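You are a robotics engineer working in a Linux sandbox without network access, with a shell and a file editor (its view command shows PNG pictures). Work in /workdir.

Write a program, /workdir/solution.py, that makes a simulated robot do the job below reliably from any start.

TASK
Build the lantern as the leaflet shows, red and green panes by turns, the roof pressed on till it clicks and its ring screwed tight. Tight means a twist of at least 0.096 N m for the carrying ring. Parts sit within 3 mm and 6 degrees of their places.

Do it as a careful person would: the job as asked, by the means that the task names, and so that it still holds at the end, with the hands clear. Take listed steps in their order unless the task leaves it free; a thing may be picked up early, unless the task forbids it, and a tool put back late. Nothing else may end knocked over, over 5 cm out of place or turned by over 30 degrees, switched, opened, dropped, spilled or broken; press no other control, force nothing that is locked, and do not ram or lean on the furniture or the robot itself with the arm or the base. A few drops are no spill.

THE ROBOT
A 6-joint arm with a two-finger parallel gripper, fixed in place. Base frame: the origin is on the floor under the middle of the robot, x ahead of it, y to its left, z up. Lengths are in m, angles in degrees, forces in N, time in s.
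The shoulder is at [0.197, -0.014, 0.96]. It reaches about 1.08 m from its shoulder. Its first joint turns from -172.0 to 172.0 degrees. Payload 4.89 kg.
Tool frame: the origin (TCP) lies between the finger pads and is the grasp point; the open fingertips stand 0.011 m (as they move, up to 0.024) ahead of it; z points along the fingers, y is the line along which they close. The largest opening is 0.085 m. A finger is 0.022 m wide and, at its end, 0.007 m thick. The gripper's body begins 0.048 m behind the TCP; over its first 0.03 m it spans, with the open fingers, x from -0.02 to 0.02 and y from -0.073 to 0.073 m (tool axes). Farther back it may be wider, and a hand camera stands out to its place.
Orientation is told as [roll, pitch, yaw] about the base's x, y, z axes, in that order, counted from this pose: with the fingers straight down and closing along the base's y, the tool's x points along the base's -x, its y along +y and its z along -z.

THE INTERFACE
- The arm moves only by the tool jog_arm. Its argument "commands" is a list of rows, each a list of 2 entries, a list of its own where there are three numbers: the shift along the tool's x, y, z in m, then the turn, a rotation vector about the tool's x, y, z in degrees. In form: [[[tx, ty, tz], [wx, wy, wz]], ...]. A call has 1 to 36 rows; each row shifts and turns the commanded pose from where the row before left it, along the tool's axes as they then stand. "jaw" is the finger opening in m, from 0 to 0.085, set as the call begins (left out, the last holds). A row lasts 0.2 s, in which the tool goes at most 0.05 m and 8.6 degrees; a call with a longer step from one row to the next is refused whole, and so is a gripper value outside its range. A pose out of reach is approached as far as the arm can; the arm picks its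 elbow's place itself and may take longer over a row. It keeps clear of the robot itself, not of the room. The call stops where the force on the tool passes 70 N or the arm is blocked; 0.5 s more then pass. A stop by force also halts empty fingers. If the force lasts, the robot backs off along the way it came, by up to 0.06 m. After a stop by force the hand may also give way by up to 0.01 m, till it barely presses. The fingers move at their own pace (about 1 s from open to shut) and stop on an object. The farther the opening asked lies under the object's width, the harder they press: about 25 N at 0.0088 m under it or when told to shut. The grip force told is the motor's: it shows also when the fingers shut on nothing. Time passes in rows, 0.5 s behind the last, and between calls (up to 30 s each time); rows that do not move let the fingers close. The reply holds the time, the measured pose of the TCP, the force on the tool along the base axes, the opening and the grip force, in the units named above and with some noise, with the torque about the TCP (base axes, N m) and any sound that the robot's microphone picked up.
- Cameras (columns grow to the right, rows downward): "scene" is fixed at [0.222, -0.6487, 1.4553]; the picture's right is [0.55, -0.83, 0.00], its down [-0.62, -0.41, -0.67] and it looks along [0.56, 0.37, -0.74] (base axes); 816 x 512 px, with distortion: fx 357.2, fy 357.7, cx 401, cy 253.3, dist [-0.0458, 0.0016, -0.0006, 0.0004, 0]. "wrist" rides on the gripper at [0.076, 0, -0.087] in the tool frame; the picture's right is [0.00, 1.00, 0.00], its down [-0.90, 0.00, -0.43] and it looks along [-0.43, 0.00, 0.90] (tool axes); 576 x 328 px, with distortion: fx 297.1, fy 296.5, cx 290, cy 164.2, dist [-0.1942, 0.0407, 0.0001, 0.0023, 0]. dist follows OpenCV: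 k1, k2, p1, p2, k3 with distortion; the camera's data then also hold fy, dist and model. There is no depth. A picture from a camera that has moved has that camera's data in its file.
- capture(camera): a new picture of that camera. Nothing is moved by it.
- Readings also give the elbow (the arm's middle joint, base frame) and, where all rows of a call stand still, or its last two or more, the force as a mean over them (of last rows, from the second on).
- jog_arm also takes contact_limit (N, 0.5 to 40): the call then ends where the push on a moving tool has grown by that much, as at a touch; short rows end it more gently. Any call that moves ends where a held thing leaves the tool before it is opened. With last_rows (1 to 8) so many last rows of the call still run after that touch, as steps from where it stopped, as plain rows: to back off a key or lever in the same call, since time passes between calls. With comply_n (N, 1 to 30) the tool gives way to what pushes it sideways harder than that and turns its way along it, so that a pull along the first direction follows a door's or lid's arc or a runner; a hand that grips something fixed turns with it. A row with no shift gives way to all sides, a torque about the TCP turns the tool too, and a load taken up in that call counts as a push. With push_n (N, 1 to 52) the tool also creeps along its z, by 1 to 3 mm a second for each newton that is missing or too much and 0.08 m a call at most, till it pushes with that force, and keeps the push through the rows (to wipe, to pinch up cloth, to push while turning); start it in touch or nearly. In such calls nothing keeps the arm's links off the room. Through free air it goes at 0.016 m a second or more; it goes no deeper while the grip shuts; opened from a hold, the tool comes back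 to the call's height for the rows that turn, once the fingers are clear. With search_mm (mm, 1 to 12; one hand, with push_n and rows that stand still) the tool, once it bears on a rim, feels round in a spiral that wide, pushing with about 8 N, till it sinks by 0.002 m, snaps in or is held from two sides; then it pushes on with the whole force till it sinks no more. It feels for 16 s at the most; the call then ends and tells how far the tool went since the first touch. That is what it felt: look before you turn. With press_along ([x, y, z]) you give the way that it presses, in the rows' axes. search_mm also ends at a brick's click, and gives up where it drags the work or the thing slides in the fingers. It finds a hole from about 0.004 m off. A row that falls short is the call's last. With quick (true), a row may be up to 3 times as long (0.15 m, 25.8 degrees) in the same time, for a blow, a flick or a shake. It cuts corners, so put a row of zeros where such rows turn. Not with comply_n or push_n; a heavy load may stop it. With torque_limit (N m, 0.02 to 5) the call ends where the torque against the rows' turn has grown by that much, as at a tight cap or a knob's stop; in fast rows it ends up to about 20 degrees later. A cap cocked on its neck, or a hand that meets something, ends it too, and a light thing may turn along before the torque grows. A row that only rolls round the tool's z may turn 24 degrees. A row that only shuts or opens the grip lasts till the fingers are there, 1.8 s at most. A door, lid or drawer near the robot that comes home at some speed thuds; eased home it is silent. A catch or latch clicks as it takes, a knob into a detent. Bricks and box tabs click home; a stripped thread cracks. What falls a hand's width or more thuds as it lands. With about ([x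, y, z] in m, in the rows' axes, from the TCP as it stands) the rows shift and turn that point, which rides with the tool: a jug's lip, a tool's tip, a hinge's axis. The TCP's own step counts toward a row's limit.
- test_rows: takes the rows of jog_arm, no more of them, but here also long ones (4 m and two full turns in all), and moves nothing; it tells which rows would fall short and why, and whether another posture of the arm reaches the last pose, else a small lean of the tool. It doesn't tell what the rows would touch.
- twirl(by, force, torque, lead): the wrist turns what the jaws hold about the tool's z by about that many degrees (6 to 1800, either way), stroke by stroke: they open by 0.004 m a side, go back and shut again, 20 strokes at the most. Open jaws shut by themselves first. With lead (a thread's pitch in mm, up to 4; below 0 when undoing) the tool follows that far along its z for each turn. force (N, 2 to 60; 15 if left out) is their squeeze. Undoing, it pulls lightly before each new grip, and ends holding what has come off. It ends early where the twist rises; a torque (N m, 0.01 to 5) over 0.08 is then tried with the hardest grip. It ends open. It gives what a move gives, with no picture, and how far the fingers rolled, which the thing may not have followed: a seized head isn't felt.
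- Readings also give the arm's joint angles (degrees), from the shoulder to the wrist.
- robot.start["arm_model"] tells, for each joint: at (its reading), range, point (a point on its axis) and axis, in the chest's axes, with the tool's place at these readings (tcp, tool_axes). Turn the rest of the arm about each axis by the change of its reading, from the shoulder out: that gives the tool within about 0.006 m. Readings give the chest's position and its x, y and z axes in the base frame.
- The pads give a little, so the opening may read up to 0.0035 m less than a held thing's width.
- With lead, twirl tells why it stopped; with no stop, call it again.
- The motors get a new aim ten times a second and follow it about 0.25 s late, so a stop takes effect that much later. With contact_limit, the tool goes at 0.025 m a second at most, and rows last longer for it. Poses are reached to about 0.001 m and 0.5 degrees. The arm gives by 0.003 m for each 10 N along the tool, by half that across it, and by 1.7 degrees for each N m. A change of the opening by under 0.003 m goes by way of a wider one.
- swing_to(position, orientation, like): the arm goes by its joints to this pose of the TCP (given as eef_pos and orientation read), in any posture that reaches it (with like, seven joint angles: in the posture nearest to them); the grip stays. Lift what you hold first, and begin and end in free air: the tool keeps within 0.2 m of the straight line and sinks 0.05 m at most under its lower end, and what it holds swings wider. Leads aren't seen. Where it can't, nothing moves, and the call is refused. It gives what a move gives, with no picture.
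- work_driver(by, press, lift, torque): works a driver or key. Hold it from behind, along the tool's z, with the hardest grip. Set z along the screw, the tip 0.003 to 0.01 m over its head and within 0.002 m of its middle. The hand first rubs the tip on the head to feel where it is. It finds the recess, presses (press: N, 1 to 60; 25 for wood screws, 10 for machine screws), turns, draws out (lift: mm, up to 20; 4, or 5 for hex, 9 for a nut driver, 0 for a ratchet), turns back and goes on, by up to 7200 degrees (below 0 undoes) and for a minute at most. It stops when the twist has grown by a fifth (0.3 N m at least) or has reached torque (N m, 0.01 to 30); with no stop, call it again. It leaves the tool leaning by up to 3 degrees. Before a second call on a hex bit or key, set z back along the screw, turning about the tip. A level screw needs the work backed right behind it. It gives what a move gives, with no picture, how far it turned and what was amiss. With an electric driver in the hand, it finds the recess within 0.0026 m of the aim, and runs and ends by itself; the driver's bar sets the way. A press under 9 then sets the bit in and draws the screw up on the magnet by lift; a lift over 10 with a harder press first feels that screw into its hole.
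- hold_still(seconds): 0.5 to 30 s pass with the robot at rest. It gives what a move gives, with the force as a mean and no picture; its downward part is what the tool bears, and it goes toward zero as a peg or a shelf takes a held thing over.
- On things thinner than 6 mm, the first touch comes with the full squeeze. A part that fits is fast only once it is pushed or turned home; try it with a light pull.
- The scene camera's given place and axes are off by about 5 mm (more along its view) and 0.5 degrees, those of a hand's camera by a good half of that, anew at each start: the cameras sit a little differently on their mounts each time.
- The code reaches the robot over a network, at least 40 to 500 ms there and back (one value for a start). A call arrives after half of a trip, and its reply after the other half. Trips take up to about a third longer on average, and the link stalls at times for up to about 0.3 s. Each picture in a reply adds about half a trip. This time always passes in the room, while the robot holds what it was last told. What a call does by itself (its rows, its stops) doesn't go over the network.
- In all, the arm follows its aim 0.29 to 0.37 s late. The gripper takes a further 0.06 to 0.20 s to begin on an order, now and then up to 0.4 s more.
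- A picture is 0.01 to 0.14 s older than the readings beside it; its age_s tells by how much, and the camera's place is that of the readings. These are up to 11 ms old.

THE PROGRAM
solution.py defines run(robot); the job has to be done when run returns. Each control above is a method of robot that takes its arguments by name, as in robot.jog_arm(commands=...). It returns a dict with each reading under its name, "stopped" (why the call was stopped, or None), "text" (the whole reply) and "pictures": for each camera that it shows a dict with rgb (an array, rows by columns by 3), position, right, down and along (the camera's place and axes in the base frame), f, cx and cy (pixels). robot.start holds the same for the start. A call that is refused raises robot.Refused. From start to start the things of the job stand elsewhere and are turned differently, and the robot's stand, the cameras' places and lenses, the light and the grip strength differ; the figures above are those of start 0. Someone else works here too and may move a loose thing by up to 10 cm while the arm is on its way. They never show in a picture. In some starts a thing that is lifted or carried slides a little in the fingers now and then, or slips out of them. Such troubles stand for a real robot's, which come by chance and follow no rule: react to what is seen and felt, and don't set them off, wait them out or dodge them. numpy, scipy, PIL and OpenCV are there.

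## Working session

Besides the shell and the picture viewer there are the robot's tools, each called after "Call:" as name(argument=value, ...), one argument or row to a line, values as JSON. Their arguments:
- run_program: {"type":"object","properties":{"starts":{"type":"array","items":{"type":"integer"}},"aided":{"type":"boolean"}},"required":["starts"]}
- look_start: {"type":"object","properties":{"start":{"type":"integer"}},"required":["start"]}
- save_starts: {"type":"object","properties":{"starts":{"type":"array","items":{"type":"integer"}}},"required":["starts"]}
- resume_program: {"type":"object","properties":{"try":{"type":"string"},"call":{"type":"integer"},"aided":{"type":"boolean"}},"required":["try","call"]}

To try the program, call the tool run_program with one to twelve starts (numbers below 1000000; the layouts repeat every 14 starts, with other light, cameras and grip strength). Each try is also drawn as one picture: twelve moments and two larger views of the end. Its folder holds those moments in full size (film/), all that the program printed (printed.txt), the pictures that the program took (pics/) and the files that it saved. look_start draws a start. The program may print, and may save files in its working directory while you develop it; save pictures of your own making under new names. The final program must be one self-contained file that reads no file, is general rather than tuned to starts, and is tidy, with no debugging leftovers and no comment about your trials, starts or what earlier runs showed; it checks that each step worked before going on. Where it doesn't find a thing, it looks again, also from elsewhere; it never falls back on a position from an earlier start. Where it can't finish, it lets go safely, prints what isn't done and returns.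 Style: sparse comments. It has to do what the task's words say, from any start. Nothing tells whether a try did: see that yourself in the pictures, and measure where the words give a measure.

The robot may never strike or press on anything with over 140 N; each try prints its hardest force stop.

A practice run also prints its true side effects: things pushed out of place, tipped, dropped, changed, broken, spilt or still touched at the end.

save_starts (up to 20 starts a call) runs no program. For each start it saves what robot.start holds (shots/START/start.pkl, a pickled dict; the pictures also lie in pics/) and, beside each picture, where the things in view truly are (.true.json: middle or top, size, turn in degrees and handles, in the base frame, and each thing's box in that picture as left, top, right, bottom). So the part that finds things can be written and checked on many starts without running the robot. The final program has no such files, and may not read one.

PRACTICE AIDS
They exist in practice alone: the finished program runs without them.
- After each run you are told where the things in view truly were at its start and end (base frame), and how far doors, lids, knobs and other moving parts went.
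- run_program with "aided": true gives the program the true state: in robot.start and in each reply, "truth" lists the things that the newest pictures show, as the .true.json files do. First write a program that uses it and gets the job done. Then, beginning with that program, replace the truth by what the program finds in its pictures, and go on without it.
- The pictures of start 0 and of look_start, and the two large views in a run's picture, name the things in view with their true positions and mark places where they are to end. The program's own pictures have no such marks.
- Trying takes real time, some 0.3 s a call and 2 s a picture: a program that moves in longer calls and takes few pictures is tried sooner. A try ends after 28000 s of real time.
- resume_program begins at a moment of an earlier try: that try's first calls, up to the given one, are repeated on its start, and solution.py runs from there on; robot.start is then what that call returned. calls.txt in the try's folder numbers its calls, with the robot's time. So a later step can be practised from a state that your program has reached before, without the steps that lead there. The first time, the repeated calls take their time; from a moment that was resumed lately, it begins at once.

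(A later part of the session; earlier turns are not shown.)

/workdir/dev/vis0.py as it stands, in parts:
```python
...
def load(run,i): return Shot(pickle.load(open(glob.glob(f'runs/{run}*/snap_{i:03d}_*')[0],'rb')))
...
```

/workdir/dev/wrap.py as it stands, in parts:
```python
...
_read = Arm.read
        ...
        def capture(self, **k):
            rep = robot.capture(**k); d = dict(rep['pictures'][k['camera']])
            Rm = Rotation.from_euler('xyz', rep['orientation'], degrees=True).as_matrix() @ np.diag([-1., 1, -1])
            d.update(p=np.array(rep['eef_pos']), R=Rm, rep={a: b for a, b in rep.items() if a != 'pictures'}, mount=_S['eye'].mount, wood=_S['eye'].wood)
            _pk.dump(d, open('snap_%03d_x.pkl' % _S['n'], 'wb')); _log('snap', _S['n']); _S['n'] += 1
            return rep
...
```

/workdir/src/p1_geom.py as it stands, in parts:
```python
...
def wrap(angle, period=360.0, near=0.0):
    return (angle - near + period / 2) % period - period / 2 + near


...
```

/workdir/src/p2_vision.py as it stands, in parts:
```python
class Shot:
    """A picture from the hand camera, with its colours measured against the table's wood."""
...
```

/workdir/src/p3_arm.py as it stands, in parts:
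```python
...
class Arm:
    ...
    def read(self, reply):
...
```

```bash
cd /workdir; sed -n 290,545p src/p4_job.py; cat dev/wrap.py dev/build.py
```

```text
        ahead = length(at(hold))
        for x, y in PECKS:
            arm.settle(raised(seat @ pose((x, y, 0)) @ inverse(hold), entry + 6), ahead)
            quick = max(entry - 12, 0)
            arm.feel(-UP, [(12, 2), (quick, 5), (entry - quick - 2, 2)], limit)
            left = self.held_height() - at(seat)[2]
            if left < max(slack, entry / 2):
                return left
            found.append(left)
            arm.move(raised(arm.tool, entry + 6 - left), 5)
        raise Trouble("the %s doesn't go into its place" % self.held.kind)

    def set_down(self, thing, avoid=None):
        """Sets the held thing onto a free spot within easy reach."""
        obstacles = self.obstacles(thing)
        places, room = self.free_spots(25, obstacles if avoid is None else np.vstack([obstacles, avoid]))
        hand = hand_balls(GRIPS[thing.kind][2])
        cost = length(places - thing.place[:2]) + 8 * np.maximum(60 - room, 0)
        for k in np.argsort(cost)[:150]:
            for extra in (0, 30, -30):
                seat = standing([*places[k], self.table.z], yaw_of(thing.frame) + bearing(places[k]) - bearing(thing.place) + extra)
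                tool = seat @ inverse(thing.hold)
                if room[k] > 12 and Posture(tool).possible and clearance(tool, hand, obstacles) > 8:
                    self.arm.travel(raised(tool, 22), self.safe_height())
                    self.arm.feel(-UP, [(12, 4), (14, 2)], 4)
                    self.let_go()
                    self.arm.move(backed(self.arm.tool, 40), 15)
                    thing.frame = seat
                    return
        raise Trouble("no room to set the %s down" % thing.kind)

    def change_slot(self, sheet):
        """Puts the held sheet into an empty slot that an upright hand reaches."""
        for rack, slot, frame in sorted(self.free_slots, key=lambda entry: radius(at(entry[2]))):
            seat = standing(at(frame), wrap(yaw_of(frame), 180, yaw_of(sheet.frame)))
            if rack is sheet.rack and slot != sheet.slot:
                self.arm.travel(raised(seat @ inverse(sheet.hold), 30), self.safe_height())
                self.check_hold()
                self.lower_into(seat, RACK_HEIGHT - SLOT_FLOOR, 4)
                self.let_go()
                self.arm.move(backed(self.arm.tool, 40), 15)
                self.free_slots = [entry for entry in self.free_slots if entry[:2] != (rack, slot)]
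                self.free_slots.append((rack, sheet.slot, rack.frame @ pose((0, sheet.slot, SLOT_FLOOR))))
                sheet.frame, sheet.slot = seat, slot
                return
        raise Trouble("no empty slot within reach")

    def take(self, thing):
        """Ends with the thing held by an upright hand."""
        for _ in range(3):
            if self.pick(thing) == 0:
                return
            if thing.kind in SHEETS:
                self.change_slot(thing)
            else:
                self.set_down(thing)
        raise Trouble("the %s stays out of reach" % thing.kind)

    def check_hold(self, shot=None):
        """Measures how the held part has slid in the fingers."""
        thing, shot = self.held, shot or self.arm.look()
        frame = shot.tool @ thing.hold
        if thing.kind in SHEETS:
            found, plain = sight_sheet(shot, frame, SHEETS[thing.kind], COLOURS[thing.kind], along=6, down=14)
            shift = at(inverse(frame) @ found) * (plain > 0.2)
        else:
            found, support = refine([shot], SHAPES[thing.kind], frame, (1, 1, 3, 0, 0, 0), COLOURS.get(thing.kind, "brass"))
            shift = at(inverse(frame) @ found) * (support[0] > 0.4)
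        thing.hold = thing.hold @ pose(np.sign(shift) * np.maximum(abs(shift) - 0.8, 0))

    def base_stayed(self, shot):
        before = self.base.frame
        found = self.fit(self.base, [shot], (5, 3, 2, 2), 2.0)
        shift = length(self.base.place - at(before)) + length(turn_between(before, self.base.frame))
        self.base.frame = before
        return found and shift < 0.9

    def bring(self, local, turns, entry):
        """Carries the held part over its place in the base and returns that place."""
        thing = self.held
        for _ in range(3):
            seats = [self.base.frame @ local @ standing((0, 0, 0), turn) for turn in turns]
            seat = min(seats, key=lambda s: abs(Posture(s @ inverse(thing.hold)).roll - self.roll_wanted))
            self.arm.travel(raised(seat @ inverse(thing.hold), entry + 20), self.safe_height())
            if thing.kind in SHEETS:
                self.check_hold()
            if thing.kind in ("roof", "ring") or self.base_stayed(self.look()):
                return seat
            self.measure_base()
        raise Trouble("the base keeps moving")

    def install(self, kind, local, turns, entry, finish=None):
        """Takes the nearest part of that kind to its place; entry is the height of the rim that it passes."""
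        thing = min((t for t in self.loose if t.kind == kind), key=lambda t: radius(t.place))
        entry -= at(local)[2]
        for _ in range(5):
            try:
                self.take(thing)
                if kind not in SHEETS:
                    self.arm.move(raised(self.arm.tool, self.safe_height() - at(self.arm.tool)[2]), 30)
                    self.check_hold()
                source = thing.frame
                seat = self.bring(local, turns, entry)
                self.lower_into(seat, entry, 4)
                if finish:
                    finish(seat)
                else:
                    self.let_go()
                self.arm.move(raised(self.arm.tool, max(self.safe_height() - at(self.arm.tool)[2], 40)), 20)
            except Lost:
                self.held = None
                if kind not in SHEETS:
                    self.seek(thing)
                continue
            if kind in SHEETS:
                self.free_slots.append((thing.rack, thing.slot, source))
            self.loose.remove(thing)
            thing.frame = inverse(self.base.frame) @ seat
            self.built.append(thing)
            return
        raise Trouble("could not fit the " + kind)

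    # The steps

    def drag_path(self, goal):
        return np.linspace(self.base.place[:2], goal, 16)

    def choose_site(self, obstacles):
        """The nearest place within reach to which the base can slide, with room for the hand at the racks."""
        places, room = self.free_spots(75, obstacles)
        sheets = np.array([thing.place[:2] for thing in self.loose if thing.kind in SHEETS])
        good = (room > 12) & (length(places[:, None] - sheets).min(1) > 135)
        for goal in sorted(places[good], key=lambda place: length(place - self.base.place[:2])):
            gaps = length(self.drag_path(goal)[:, None] - obstacles[:, :2]) - obstacles[:, 2] - 75
            if (gaps >= np.minimum(gaps[0] - 0.5, 8)).all():
                return goal
        return None

    def drag_base(self, goal):
        way, obstacles = goal - self.base.place[:2], self.obstacles(self.base)
        for angle in sorted(yaw_of(self.base.frame) + np.arange(30, 390, 60), key=lambda a: -towards(a)[:2] @ way):
            point = self.base.place + towards(angle) * 61 + UP * 92
            choice = self.best_grasp(point, 12, 34, 17, [angle + 180], obstacles, range(0, 33, 4))
            if choice:
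                break
        else:
            raise Trouble("no way to grip the base")
        tool = grasp_pose(point, 12, 17, *choice)
        self.arm.travel(backed(tool, 45), self.safe_height(), 34)
        before = self.base.frame
        if not self.fit(self.base, [self.look()]):
            self.seek(self.base)
            return
        if length(self.base.place - at(before)) > 8:
            return
        self.approach(self.base.frame @ inverse(before) @ tool, 34)
        if 10 < self.arm.grip() < 22:
            start = at(self.arm.tool)
            self.arm.feel(np.r_[way / length(way), 0], [(length(way), 5)], 15)
            self.base.frame = pose((at(self.arm.tool) - start) * (1, 1, 0)) @ self.base.frame
        self.arm.release(30)
        self.arm.move(backed(self.arm.tool, 45), 15)
        if not self.fit(self.base, [self.look()], (16, 12, 8, 5, 3, 2, 2)):
            self.seek(self.base)

    def place_base(self):
        """Slides the base nearer if the hand can't work on it, or at the racks, where it stands."""
        for _ in range(6):
            sheets = [thing for thing in self.loose if thing.kind in SHEETS]
            if radius(self.base.place) < SITE_RADIUS and min(length(s.place - self.base.place) for s in sheets) > 120:
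                return
            goal = self.choose_site(self.obstacles(self.base))
            small = [thing for thing in self.loose if thing.kind in ("cup", "tea", "ring")]
            cleared = self.choose_site(self.obstacles(self.base, *small))
            if cleared is None:
                break
            if goal is not None and length(goal - self.base.place[:2]) < length(cleared - self.base.place[:2]) + 60:
                self.drag_base(goal)
                continue
            path = self.drag_path(cleared)
            thing = min(small, key=lambda t: length(path - t.place[:2]).min())
            try:
                self.pick(thing)
                self.set_down(thing, np.c_[path, np.tile((85, 0), (len(path), 1))])
            except Lost:
                self.held = None
                self.seek(thing)
        raise Trouble("could not bring the base within reach")

    def press_roof(self, seat):
        for force in (12, 18):
            if not self.arm.heard("snap"):
                self.arm.jog([STILL] * 6, push_n=force)
        if not self.arm.heard("snap"):
            raise Trouble("the roof didn't click")
        self.let_go()
        self.cruise = ROOF_SEAT + STUD_TOP + 25

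    def mean_twist(self, count=6):
        readings = []
        for _ in range(count):
            self.arm.jog([STILL])
            readings.append(self.arm.twist)
        return np.mean(readings)

    def screw_ring(self, seat):
        arm = self.arm
        arm.release(9)
        self.held = None
        start = arm.tool
        for stroke in range(1, 15):
            if arm.jog([[(0, 0, 0), (0, 0, 6)]] * 30, torque_limit=0.06):
                break
            arm.release(46)
            arm.jog([[(0, 0, 0), (0, 0, -22.5)]] * 8)
            arm.settle(raised(start, -min(stroke * RING_PITCH / 2, 4)), tries=3)
            arm.release(9)
        else:
            raise Trouble("the ring doesn't run down its thread")
        arm.grip()
        for _ in range(20):
            arm.jog([[(0, 0, 0), (0, 0, 1.5)]] * 2, push_n=10)
            if self.mean_twist() > 0.15:
                break
        else:
            raise Trouble("the ring doesn't get tight")
        arm.release(46)

    def build(self):
        self.roll_wanted = 0
        self.survey()
        self.place_base()
        self.calibrate()
        sides = np.arange(0, 360, 60)
        self.install("cup", pose(UP * FLOOR), sides + 90, PEG_TOP)
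        self.install("tea", pose(UP * TEA_SEAT), sides + 90, FLOOR + CUP_HEIGHT)
        for kind, height, angles in (("red", FLOOR, sides[::2]), ("green", FLOOR, sides[1::2]),
                                     ("band", FLOOR + PANE_HEIGHT, sides)):
            for angle in angles:
                self.install(kind, standing(towards(angle) * CHANNEL + UP * height, angle + 90), (0, 180), POST_TOP)
        self.arm.sounds.clear()
        self.install("roof", pose(UP * ROOF_SEAT), sides, POST_TOP, self.press_roof)
        self.roll_wanted = -90
        self.install("ring", pose(UP * RING_START), np.arange(0, 360, 10), ROOF_SEAT + STUD_TOP, self.screw_ring)
        self.arm.move(raised(self.arm.tool, 80))


def run(robot):
    job = Job(robot)
    try:
        job.build()
    except (Trouble, robot.Refused) as trouble:
        print("Not done:", trouble)


# ---- development logging ----
import pickle as _pk, time as _tm, traceback as _tb
_LOG = open('log.txt', 'w', buffering=1); _S = {'n': 0, 'd': 0, 't': 0, 'calls': 0, 'truth': {}}
np.set_printoptions(precision=2, suppress=True, linewidth=220)
def _f(v):
    if isinstance(v, Thing): return '%s@%s' % (v.kind, _f(v.frame))
    if isinstance(v, np.ndarray) and v.shape == (4, 4): return '<%.1f %.1f %.1f y%.1f t%.1f>' % (*at(v), yaw_of(v), np.degrees(np.arccos(min(abs(v[2, 2]), 1))))
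    if isinstance(v, np.ndarray): return str(v) if v.size < 13 else '..'
    if isinstance(v, (float, np.floating)): return '%.2f' % v
    if isinstance(v, (tuple, list)): return '(' + ','.join(_f(x) for x in v) + ')' if len(v) < 5 else '..'
    if isinstance(v, (int, str, bool, type(None), np.integer, np.bool_)): return str(v)
    return '.'
def _log(*a): print('%6.1f #%d' % (_S['t'], _S['calls']), ' ' * _S['d'] + ' '.join(map(str, a)), file=_LOG)
def _trace(owner, name, enter=False, extra=None):
    fn = owner[name] if isinstance(owner, dict) else getattr(owner, name)
    def w(*a, **k):
        args = ','.join(_f(x) for x in a if _f(x) != '.')
        if enter: _log('>' + name, args)
        _S['d'] += 1
        try: r = fn(*a, **k)
        except Exception as e:
            _S['d'] -= 1; _log('!' + name, type(e).__name__, e); raise
        _S['d'] -= 1
        if not enter or r is not None: _log(name, args if not enter else '', '->', _f(r), extra(a, r) if extra else '')
        return r
    if isinstance(owner, dict): owner[name] = w
    else: setattr(owner, name, w)
_trace(globals(), 'refine', extra=lambda a, r: 'd' + _f(inverse(a[2]) @ r[0]))
_trace(globals(), 'search'); _trace(globals(), 'sight_sheet', extra=lambda a, r: 'd' + _f(at(inverse(a[1]) @ r[0])))
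for _n in [n for n in vars(Job) if callable(getattr(Job, n)) and n not in ('look', 'assembled', 'safe_height', 'obstacles', 'held_height', 'free_spots', 'drag_path', 'fit', 'best_grasp', 'approach', 'let_go', 'build', '__init__') and not n.startswith('__')]:
    _trace(Job, _n, enter=_n not in ('plan', 'mean_twist', 'base_stayed', 'choose_site'))
_trace(Arm, 'feel', extra=lambda a, r: _f(a[0].tool) + ' F' + _f(a[0].force)); _trace(Arm, 'grip')
_trace(Arm, 'settle', extra=lambda a, r: 'miss' + _f(apply(a[1], (0, 0, a[2] if len(a) > 2 else 20)) - apply(a[0].tool, (0, 0, a[2] if len(a) > 2 else 20))))
_read = Arm.read
def _read2(self, reply):
    _read(self, reply); _S['t'] = reply['time']; _S['calls'] += 1
    odd = {k: v for k, v in reply.items() if k not in ('stopped', 'text', 'time', 'eef_pos', 'orientation', 'ft_force', 'wrist_torque', 'gripper_width', 'grasp_force', 'joint angles', 'elbow', "joints allow a turn about the tool's z of", 'chest position', 'chest axes', 'truth', 'pictures', 'mean force', 'arm_model') and not k.startswith('stopped')}
    if odd or (self.stopped and 'as much as was asked' not in self.stopped): _log('**', self.stopped.split('; the comm')[0], odd, _f(self.tool), 'w%.1f' % self.opening)
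    if abs(reply['joint angles'][6] - Posture(self.tool).roll) > 3: _log('** roll', reply['joint angles'], Posture(self.tool).roll)
Arm.read = _read2
_run = run
def run(robot):
    class R:
        Refused = robot.Refused; start = robot.start
        def __getattr__(self, n): return getattr(robot, n)
        def capture(self, **k):
            rep = robot.capture(**k); d = dict(rep['pictures'][k['camera']])
            Rm = Rotation.from_euler('xyz', rep['orientation'], degrees=True).as_matrix() @ np.diag([-1., 1, -1])
            d.update(p=np.array(rep['eef_pos']), R=Rm, rep={a: b for a, b in rep.items() if a != 'pictures'}, mount=_S['eye'].mount, wood=_S['eye'].wood)
            _pk.dump(d, open('snap_%03d_x.pkl' % _S['n'], 'wb')); _log('snap', _S['n']); _S['n'] += 1
            return rep
    _init = Eye.__init__
    def _i(self): _init(self); _S['eye'] = self
    Eye.__init__ = _i
    t0 = _tm.time()
    try: _run(R())
    except Exception: _tb.print_exc(); _log(_tb.format_exc())
    _log('END real %.0f s, cpu %.0f' % (_tm.time() - t0, _tm.process_time()), 'mount', _f(at(_S['eye'].mount)))
import glob,sys,os
os.chdir('/workdir')
s=''.join(open(f).read() for f in sorted(glob.glob('src/p*.py')))
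if len(sys.argv)>1:
    s+=open('dev/wrap.py').read()
    for f in sys.argv[2:]: s+=open(f).read()
open('solution.py','w').write(s); compile(s,'solution.py','exec'); print(len(s.splitlines()),'lines')
```

```bash
cd /workdir; cat dev/t7.py; cat dev/off.py; ls dev v | head -80
```

```text
exec(open('/workdir/dev/off.py').read())
class FT:
    z=740.; grid=Grid((620,-370),620,3)
    def allows(s,p,m=6): p=np.asarray(p); return (p[...,0]-p[...,1])/2**.5>s.edge+m
    def leaflet_rim(s): return np.zeros((0,2))
for st in range(14):
    j=Job.__new__(Job); j.table=FT(); j.loose=[]; j.racks=[]; j.built=[]; j.held=None
    for n,c,y in truth(st):
        k={'lantern base':'base','lantern roof':'roof','candle cup':'cup','tea light':'tea','pierced band':'band'}.get(n,n.split()[0])
        t=Thing(k,standing([c[0],c[1],748 if k in SHEETS else 740],y))
        if k=='base': j.base=t
        else: j.loose.append(t)
    for ks in (('red','green'),('band',)):
        ss=[t for t in j.loose if t.kind in ks]; r=Thing('rack',standing(np.mean([t.place for t in ss],0)-8*UP,-45)); j.racks.append(r)
        for t in ss: t.rack=r
    j.table.edge=min((t.place[0]-t.place[1])/2**.5 for t in j.loose+[j.base])-90
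    sh=min(length(s.place-j.base.place) for s in j.loose if s.kind in SHEETS)
    out=f'{st}: base r{radius(j.base.place):.0f} sheet {sh:.0f}'
    if radius(j.base.place)>SITE_RADIUS or sh<120:
        g=j.choose_site(j.obstacles(j.base)); small=[t for t in j.loose if t.kind in('cup','tea')]; g2=j.choose_site(j.obstacles(j.base,*small))
        out+=f' drag {None if g is None else length(g-j.base.place[:2]).round()} {length(g2-j.base.place[:2]):.0f}'
        j.base.frame=standing([*g2,740],yaw_of(j.base.frame))
    t0=time.time()
    for t in j.loose:
        c=j.plan(t)
        if c is None: out+=f' {t.kind}:NONE'; continue
        h,b,o,w=GRIPS[t.kind]; tool=grasp_pose(apply(t.frame,(0,0,h)),b,w,*c); cl=clearance(tool,hand_balls(o),j.obstacles(t,getattr(t,'rack',None)))
        if c[1] or cl<10: out+=f' {t.kind}:y{wrap(c[0]-bearing(t.place)):.0f},l{c[1]},c{cl:.0f}'
    print(out,round(time.time()-t0,1))
import glob,pickle,os,sys,json,time
os.chdir('/workdir')
for f in sorted(glob.glob('src/p*.py')): exec(compile(open(f).read(),f,'exec'))
np.set_printoptions(precision=2,suppress=True,linewidth=200)
def loadrun(run,ids=None,eye=None,tag=None):
    fs=sorted(glob.glob(f'runs/{run}/snap_*.pkl'))
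    if ids is not None: fs=[f for f in fs if int(os.path.basename(f)[5:8]) in ids]
    if tag: fs=[f for f in fs if tag in os.path.basename(f)]
    new=eye is None; eye=eye or Eye(); out=[]
    for f in fs:
        d=pickle.load(open(f,'rb')); T=np.eye(4); T[:3,:3]=d['R']; T[:3,3]=d['p']*1000
        s=Shot(d,T,d['rep']['gripper_width']*1000,eye); s.tag=os.path.basename(f)[5:-4]; s.d=d; out.append(s)
    if new: eye.wood=wood_colour(out[:8])
    return out
def truth(s):
    T=json.load(open(f'shots/{s%14}/pics/000_scene.true.json'))['things']
    return [(t['name'],np.array(t['centre'])*1000,t['yaw']) for t in T]
def tile(ims,out,cols=3):
    h=max(i.shape[0] for i in ims); w=max(i.shape[1] for i in ims)
    ims=[cv2.copyMakeBorder(i,0,h-i.shape[0],0,w-i.shape[1],0) for i in ims]
    while len(ims)%cols: ims.append(ims[0]*0)
    cv2.imwrite(out,np.vstack([np.hstack(ims[i:i+cols]) for i in range(0,len(ims),cols)]))
def bgr(s): return s.rgb[:,:,::-1].astype(np.uint8).copy()
def masks(s):
    im=np.zeros(s.rgb.shape,np.float32)
    for k,c in dict(wood=(30,50,80),pale=(255,120,0),brass=(0,220,255),red=(0,0,255),green=(0,200,0),white=(255,255,255)).items():
        m=s[k][...,None]; im=im*(1-m)+m*np.array(c)
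    im=im.astype(np.uint8)
    cs=cv2.findContours((s.seen<.5).astype(np.uint8),cv2.RETR_LIST,cv2.CHAIN_APPROX_NONE)[0]; cv2.drawContours(im,cs,-1,(255,0,255),1)
    return im
def draw(shot,frames,sc=1.5,im=None):
    im=cv2.resize(bgr(shot),None,fx=sc,fy=sc,interpolation=cv2.INTER_CUBIC) if im is None else im
    for shape,F in frames:
        if isinstance(shape,str): shape=SHAPES[shape]
        for p in (outline(shot,[apply(F,q) for q in shape],gap=2)[1]+.5)*sc-.5: cv2.circle(im,tuple(np.round(p).astype(int)),0,(255,255,0),-1)
    return im
def ps(F): return '%7.2f %7.2f %7.2f yaw %6.2f'%(*at(F),yaw_of(F))
def hs(eye): return np.r_[at(eye.mount),turn_between(np.eye(4),eye.mount)]
dev:
basefit.pkl
build.py
e1.py
e2.py
e3.py
e4.py
e5.py
e6.py
e7.py
e8.py
g1.py
g2.py
h0.npy
kin0.py
lay.py
lib0.py
mont.py
mont2.py
off.py
t1.py
t2.py
t3.py
t4.py
t5.py
t6.py
t7.py
vis0.py
wrap.py

v:
a.png
b.png
band.png
c.png
lass.png
leaf.png
m0.png
m12.png
m4.png
m8.png
parts.png
```

View /workdir/start0/pics/000_scene.png

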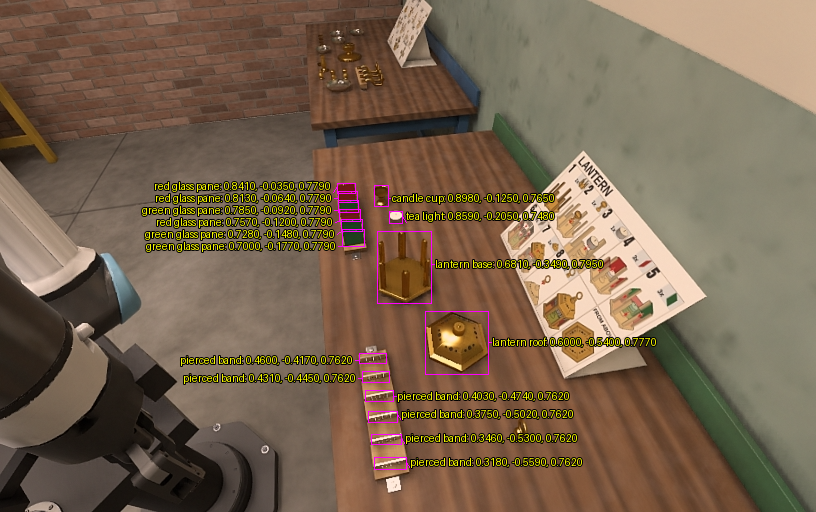

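```bash
cd /workdir; python3 dev/build.py dev
```

```text
1296 lines
```

Call:
run_program(
  starts=[0],
)

```text
start 0: the program ran to its end; ended at 4 s after 2 calls; force stops 0; side effects: none; picture: runs/012_start0/film.png
truly, at the start (base frame, m): lantern base middle [0.681, -0.349, 0.795], turned -113.0 degrees; red glass pane middle [0.841, -0.035, 0.779], turned -45.0 degrees; red glass pane middle [0.813, -0.064, 0.779], turned -45.0 degrees; green glass pane middle [0.785, -0.092, 0.779], turned -45.0 degrees; red glass pane middle [0.757, -0.12, 0.779], turned -45.0 degrees; green glass pane middle [0.728, -0.148, 0.779], turned -45.0 degrees; green glass pane middle [0.7, -0.177, 0.779], turned -45.0 degrees; pierced band middle [0.46, -0.417, 0.762], turned -45.0 degrees; pierced band middle [0.431, -0.445, 0.762], turned -45.0 degrees; pierced band middle [0.403, -0.474, 0.762], turned -45.0 degrees; pierced band middle [0.375, -0.502, 0.762], turned -45.0 degrees; pierced band middle [0.346, -0.53, 0.762], turned -45.0 degrees; pierced band middle [0.318, -0.559, 0.762], turned -45.0 degrees; candle cup middle [0.898, -0.125, 0.765], turned -2.0 degrees; tea light middle [0.859, -0.205, 0.748], turned -41.0 degrees; lantern roof middle [0.6, -0.54, 0.777], turned 127.0 degrees
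truly, at the end (base frame, m): lantern base middle [0.681, -0.349, 0.795], turned -113.0 degrees; pierced band middle [0.46, -0.417, 0.762], turned -45.0 degrees; pierced band middle [0.431, -0.445, 0.762], turned -45.0 degrees; pierced band middle [0.403, -0.474, 0.762], turned -45.0 degrees; pierced band middle [0.375, -0.502, 0.762], turned -45.0 degrees; pierced band middle [0.346, -0.53, 0.762], turned -45.0 degrees; pierced band middle [0.318, -0.559, 0.762], turned -45.0 degrees; candle cup middle [0.898, -0.125, 0.765], turned -2.0 degrees; tea light middle [0.859, -0.205, 0.748], turned -41.0 degrees; lantern roof middle [0.6, -0.54, 0.777], turned 127.0 degrees; carrying ring middle [0.496, -0.729, 0.765], turned 40.0 degrees
Traceback (most recent call last):
  File "solution.py", line 1294, in run
    try: _run(R())
         ~~~~^^^^^
  File "solution.py", line 1234, in run
    job.build()
    ~~~~~~~~~^^
  File "solution.py", line 1214, in build
    self.survey()
    ~~~~~~~~~~~^^
  File "solution.py", line 1258, in w
    try: r = fn(*a, **k)
             ~~^^^^^^^^^
  File "solution.py", line 822, in survey
    self.overview = self.sweep(shift)
                    ~~~~~~~~~~^^^^^^^
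  File "solution.py", line 1258, in w
    try: r = fn(*a, **k)
             ~~^^^^^^^^^
  File "solution.py", line 754, in sweep
    shots.append(self.look())
                 ~~~~~~~~~^^
  File "solution.py", line 742, in look
    shot = self.arm.look()
  File "solution.py", line 618, in look
    reply = self.robot.capture(camera="wrist")
  File "solution.py", line 1286, in capture
    Rm = Rotation.from_euler('xyz', rep['orientation'], degrees=True).as_matrix() @ np.diag([-1., 1, -1])
                                    ~~~^^^^^^^^^^^^^^^
KeyError: 'orientation'
```

```bash
cd /workdir; cat runs/012_start0/calls.txt | head; ls runs/012_start0; grep -n "capture" -A6 dev/lib0.py | head -40; python3 -c "
import pickle,glob
d=pickle.load(open(sorted(glob.glob('runs/011_start1/snap*'))[0],'rb')); print({k:(v if k not in('rgb',) else v.shape) for k,v in d.items()})"
```

```text
1 3.5 s jog_arm
2 3.6 s capture
calls.txt
film
film.png
log.txt
pics
printed.txt
solution.py
34:        rep=s.r.capture(camera=cam)
35-        if 'eef_pos' in rep: s.take(rep)
36-        pic=rep['pictures'][cam]
37-        d=dict(pic); d.update(tag=tag,p=s.p,R=s.R,rep={k:v for k,v in s.rep.items() if k!='pictures'})
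38-        pickle.dump(d,open(f'snap_{s.n:03d}_{tag}.pkl','wb')); s.n+=1
39-        return d
40-    def find(s,name):
{'position': array([ 0.2904, -0.4919,  1.2163]), 'right': array([ 0.9043,  0.4269, -0.0022]), 'down': array([ 0.3872, -0.818 ,  0.4255]), 'along': array([ 0.1798, -0.3857, -0.905 ]), 'f': 297.1, 'cx': 290.0, 'cy': 164.2, 'fy': 296.5, 'dist': array([-1.942e-01,  4.070e-02,  1.000e-04,  2.300e-03,  0.000e+00]), 'model': 'radial', 'age_s': 0.133, 'rgb': (328, 576, 3), 'tag': 'survey', 'p': array([ 0.3228, -0.5605,  1.1291]), 'R': array([[-0.42577346,  0.90482705, -0.00222936],
       [ 0.90481465,  0.42577929,  0.00473764],
       [ 0.00523596,  0.        , -0.99998629]]), 'rep': {'stopped': None, 'text': "time: 5.0\neef_pos: [0.3228, -0.5605, 1.1291]\norientation: [0.0, 0.3, -64.8]\nft_force: [-0.1, 0.1, 0.2]\nwrist_torque: [0.0, 0.0, -0.02]\ngripper_width: 0.0855\ngrasp_force: 0.0\njoint angles: [-77.3, 15.5, 0.0, 74.2, 89.4, 90.1, -12.5]\nelbow: [0.0948, -0.1101, 1.3721]\njoints allow a turn about the tool's z of: [180.0, -160.0]\nchest position: [-0.0001, -0.0001, 0.96]\nchest axes: [[1.0, -0.0001, 0.0], [0.0001, 1.0, 0.0], [0.0, 0.0, 1.0]]", 'time': 5.0, 'eef_pos': [0.3228, -0.5605, 1.1291], 'orientation': [0.0, 0.3, -64.8], 'ft_force': [-0.1, 0.1, 0.2], 'wrist_torque': [0.0, 0.0, -0.02], 'gripper_width': 0.0855, 'grasp_force': 0.0, 'joint angles': [-77.3, 15.5, 0.0, 74.2, 89.4, 90.1, -12.5], 'elbow': [0.0948, -0.1101, 1.3721], "joints allow a turn about the tool's z of": [180.0, -160.0], 'chest position': [-0.0001, -0.0001, 0.96], 'chest axes': [[1.0, -0.0001, 0.0], [0.0001, 1.0, 0.0], [0.0, 0.0, 1.0]], 'truth': [{'name': 'lantern base', 'centre': [0.838, -0.272, 0.795], 'size': [0.13, 0.15, 0.11], 'yaw': -133.0, 'tilt': 0, 'foot_top_z': [0.74, 0.85]},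 {'name': 'red glass pane', 'centre': [0.983, 0.035, 0.779], 'size': [0.053, 0.003, 0.062], 'yaw': -45.0, 'tilt': 0, 'foot_top_z': [0.748, 0.81]}, {'name': 'red glass pane', 'centre': [0.955, 0.007, 0.779], 'size': [0.053, 0.003, 0.062], 'yaw': -45.0, 'tilt': 0, 'foot_top_z': [0.748, 0.81]}, {'name': 'green glass pane', 'centre': [0.926, -0.021, 0.779], 'size': [0.053, 0.003, 0.062], 'yaw': -45.0, 'tilt': 0, 'foot_top_z': [0.748, 0.81]}, {'name': 'red glass pane', 'centre': [0.898, -0.05, 0.779], 'size': [0.053, 0.003, 0.062], 'yaw': -45.0, 'tilt': 0, 'foot_top_z': [0.748, 0.81]}, {'name': 'green glass pane', 'centre': [0.87, -0.078, 0.779], 'size': [0.053, 0.003, 0.062], 'yaw': -45.0, 'tilt': 0, 'foot_top_z': [0.748, 0.81]}, {'name': 'green glass pane', 'centre': [0.841, -0.106, 0.779], 'size': [0.053, 0.003, 0.062], 'yaw': -45.0, 'tilt': 0, 'foot_top_z': [0.748, 0.81]}, {'name': 'pierced band', 'centre': [0.601, -0.346, 0.762], 'size': [0.053, 0.003, 0.028], 'yaw': -45.0, 'tilt': 0, 'foot_top_z': [0.748, 0.776]}, {'name': 'pierced band', 'centre': [0.573, -0.375, 0.762], 'size': [0.053, 0.003, 0.028], 'yaw': -45.0, 'tilt': 0, 'foot_top_z': [0.748, 0.776]}, {'name': 'pierced band', 'centre': [0.544, -0.403, 0.762], 'size': [0.053, 0.003, 0.028], 'yaw': -45.0, 'tilt': 0, 'foot_top_z': [0.748, 0.776]}, {'name': 'pierced band', 'centre': [0.516, -0.431, 0.762], 'size': [0.053, 0.003, 0.028], 'yaw': -45.0, 'tilt': 0, 'foot_top_z': [0.748, 0.776]}, {'name': 'pierced band', 'centre': [0.488, -0.46, 0.762], 'size': [0.053, 0.003, 0.028], 'yaw': -45.0, 'tilt': 0, 'foot_top_z': [0.748, 0.776]}, {'name': 'pierced band', 'centre': [0.46, -0.488, 0.762], 'size': [0.053, 0.003, 0.028], 'yaw': -45.0, 'tilt': 0, 'foot_top_z': [0.748, 0.776]}, {'name': 'candle cup', 'centre': [1.008, -0.034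, 0.765], 'size': [0.045, 0.045, 0.05], 'yaw': 44.0, 'tilt': 0, 'foot_top_z': [0.74, 0.79]}, {'name': 'tea light', 'centre': [1.064, -0.084, 0.748], 'size': [0.038, 0.038, 0.017], 'yaw': -134.0, 'tilt': 0, 'foot_top_z': [0.74, 0.757]}, {'name': 'lantern roof', 'centre': [0.722, -0.455, 0.777], 'size': [0.126, 0.145, 0.074], 'yaw': 28.0, 'tilt': 0, 'foot_top_z': [0.74, 0.814]}]}}
```

```bash
cd /workdir; python3 - <<'E'
import re
p='src/p3_arm.py'; s=open(p).read()
s=s.replace('''        reply = self.robot.capture(camera="wrist")
        self.read(reply)
        return Shot(reply["pictures"]["wrist"], self.tool, self.opening, self.eye)''','''        picture = self.robot.capture(camera="wrist")["pictures"]["wrist"]
        return Shot(picture, self.tool, self.opening, self.eye)''')
open(p,'w').write(s)
p='dev/wrap.py'; s=open(p).read()
s=s.replace("_read(self, reply); _S['t']","_read(self, reply); _S['rep'] = reply; _S['t']")
s=s.replace("""            Rm = Rotation.from_euler('xyz', rep['orientation']""","""            _S['calls'] += 1; out = rep; rep = {**_S['rep'], **rep}
            Rm = Rotation.from_euler('xyz', rep['orientation']""").replace("_S['n'] += 1\n            return rep","_S['n'] += 1\n            return out")
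s=s.replace("'calls': 0","'calls': -1")
open(p,'w').write(s)
E
python3 dev/build.py dev
```

```text
1296 lines
```

Call:
run_program(
  starts=[0],
)

```text
start 0: the program ran to its end; ended at 683 s after 402 calls; force stops 0; side effects: none; picture: runs/013_start0/film.png
truly, at the start (base frame, m): lantern base middle [0.681, -0.349, 0.795], turned -113.0 degrees; red glass pane middle [0.841, -0.035, 0.779], turned -45.0 degrees; red glass pane middle [0.813, -0.064, 0.779], turned -45.0 degrees; green glass pane middle [0.785, -0.092, 0.779], turned -45.0 degrees; red glass pane middle [0.757, -0.12, 0.779], turned -45.0 degrees; green glass pane middle [0.728, -0.148, 0.779], turned -45.0 degrees; green glass pane middle [0.7, -0.177, 0.779], turned -45.0 degrees; pierced band middle [0.46, -0.417, 0.762], turned -45.0 degrees; pierced band middle [0.431, -0.445, 0.762], turned -45.0 degrees; pierced band middle [0.403, -0.474, 0.762], turned -45.0 degrees; pierced band middle [0.375, -0.502, 0.762], turned -45.0 degrees; pierced band middle [0.346, -0.53, 0.762], turned -45.0 degrees; pierced band middle [0.318, -0.559, 0.762], turned -45.0 degrees; candle cup middle [0.898, -0.125, 0.765], turned -2.0 degrees; tea light middle [0.859, -0.205, 0.748], turned -41.0 degrees; lantern roof middle [0.6, -0.54, 0.777], turned 127.0 degrees
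truly, at the end (base frame, m): lantern base middle [0.681, -0.349, 0.795], turned -113.0 degrees; red glass pane middle [0.66, -0.398, 0.789], turned -23.0 degrees; green glass pane middle [0.628, -0.355, 0.789], turned -83.0 degrees; pierced band middle [0.628, -0.356, 0.834], turned -83.0 degrees; pierced band middle [0.659, -0.399, 0.834], turned -23.0 degrees; lantern roof middle [0.681, -0.349, 0.879], turned 128.0 degrees; carrying ring middle [0.681, -0.349, 0.933], turned -126.0 degrees
```

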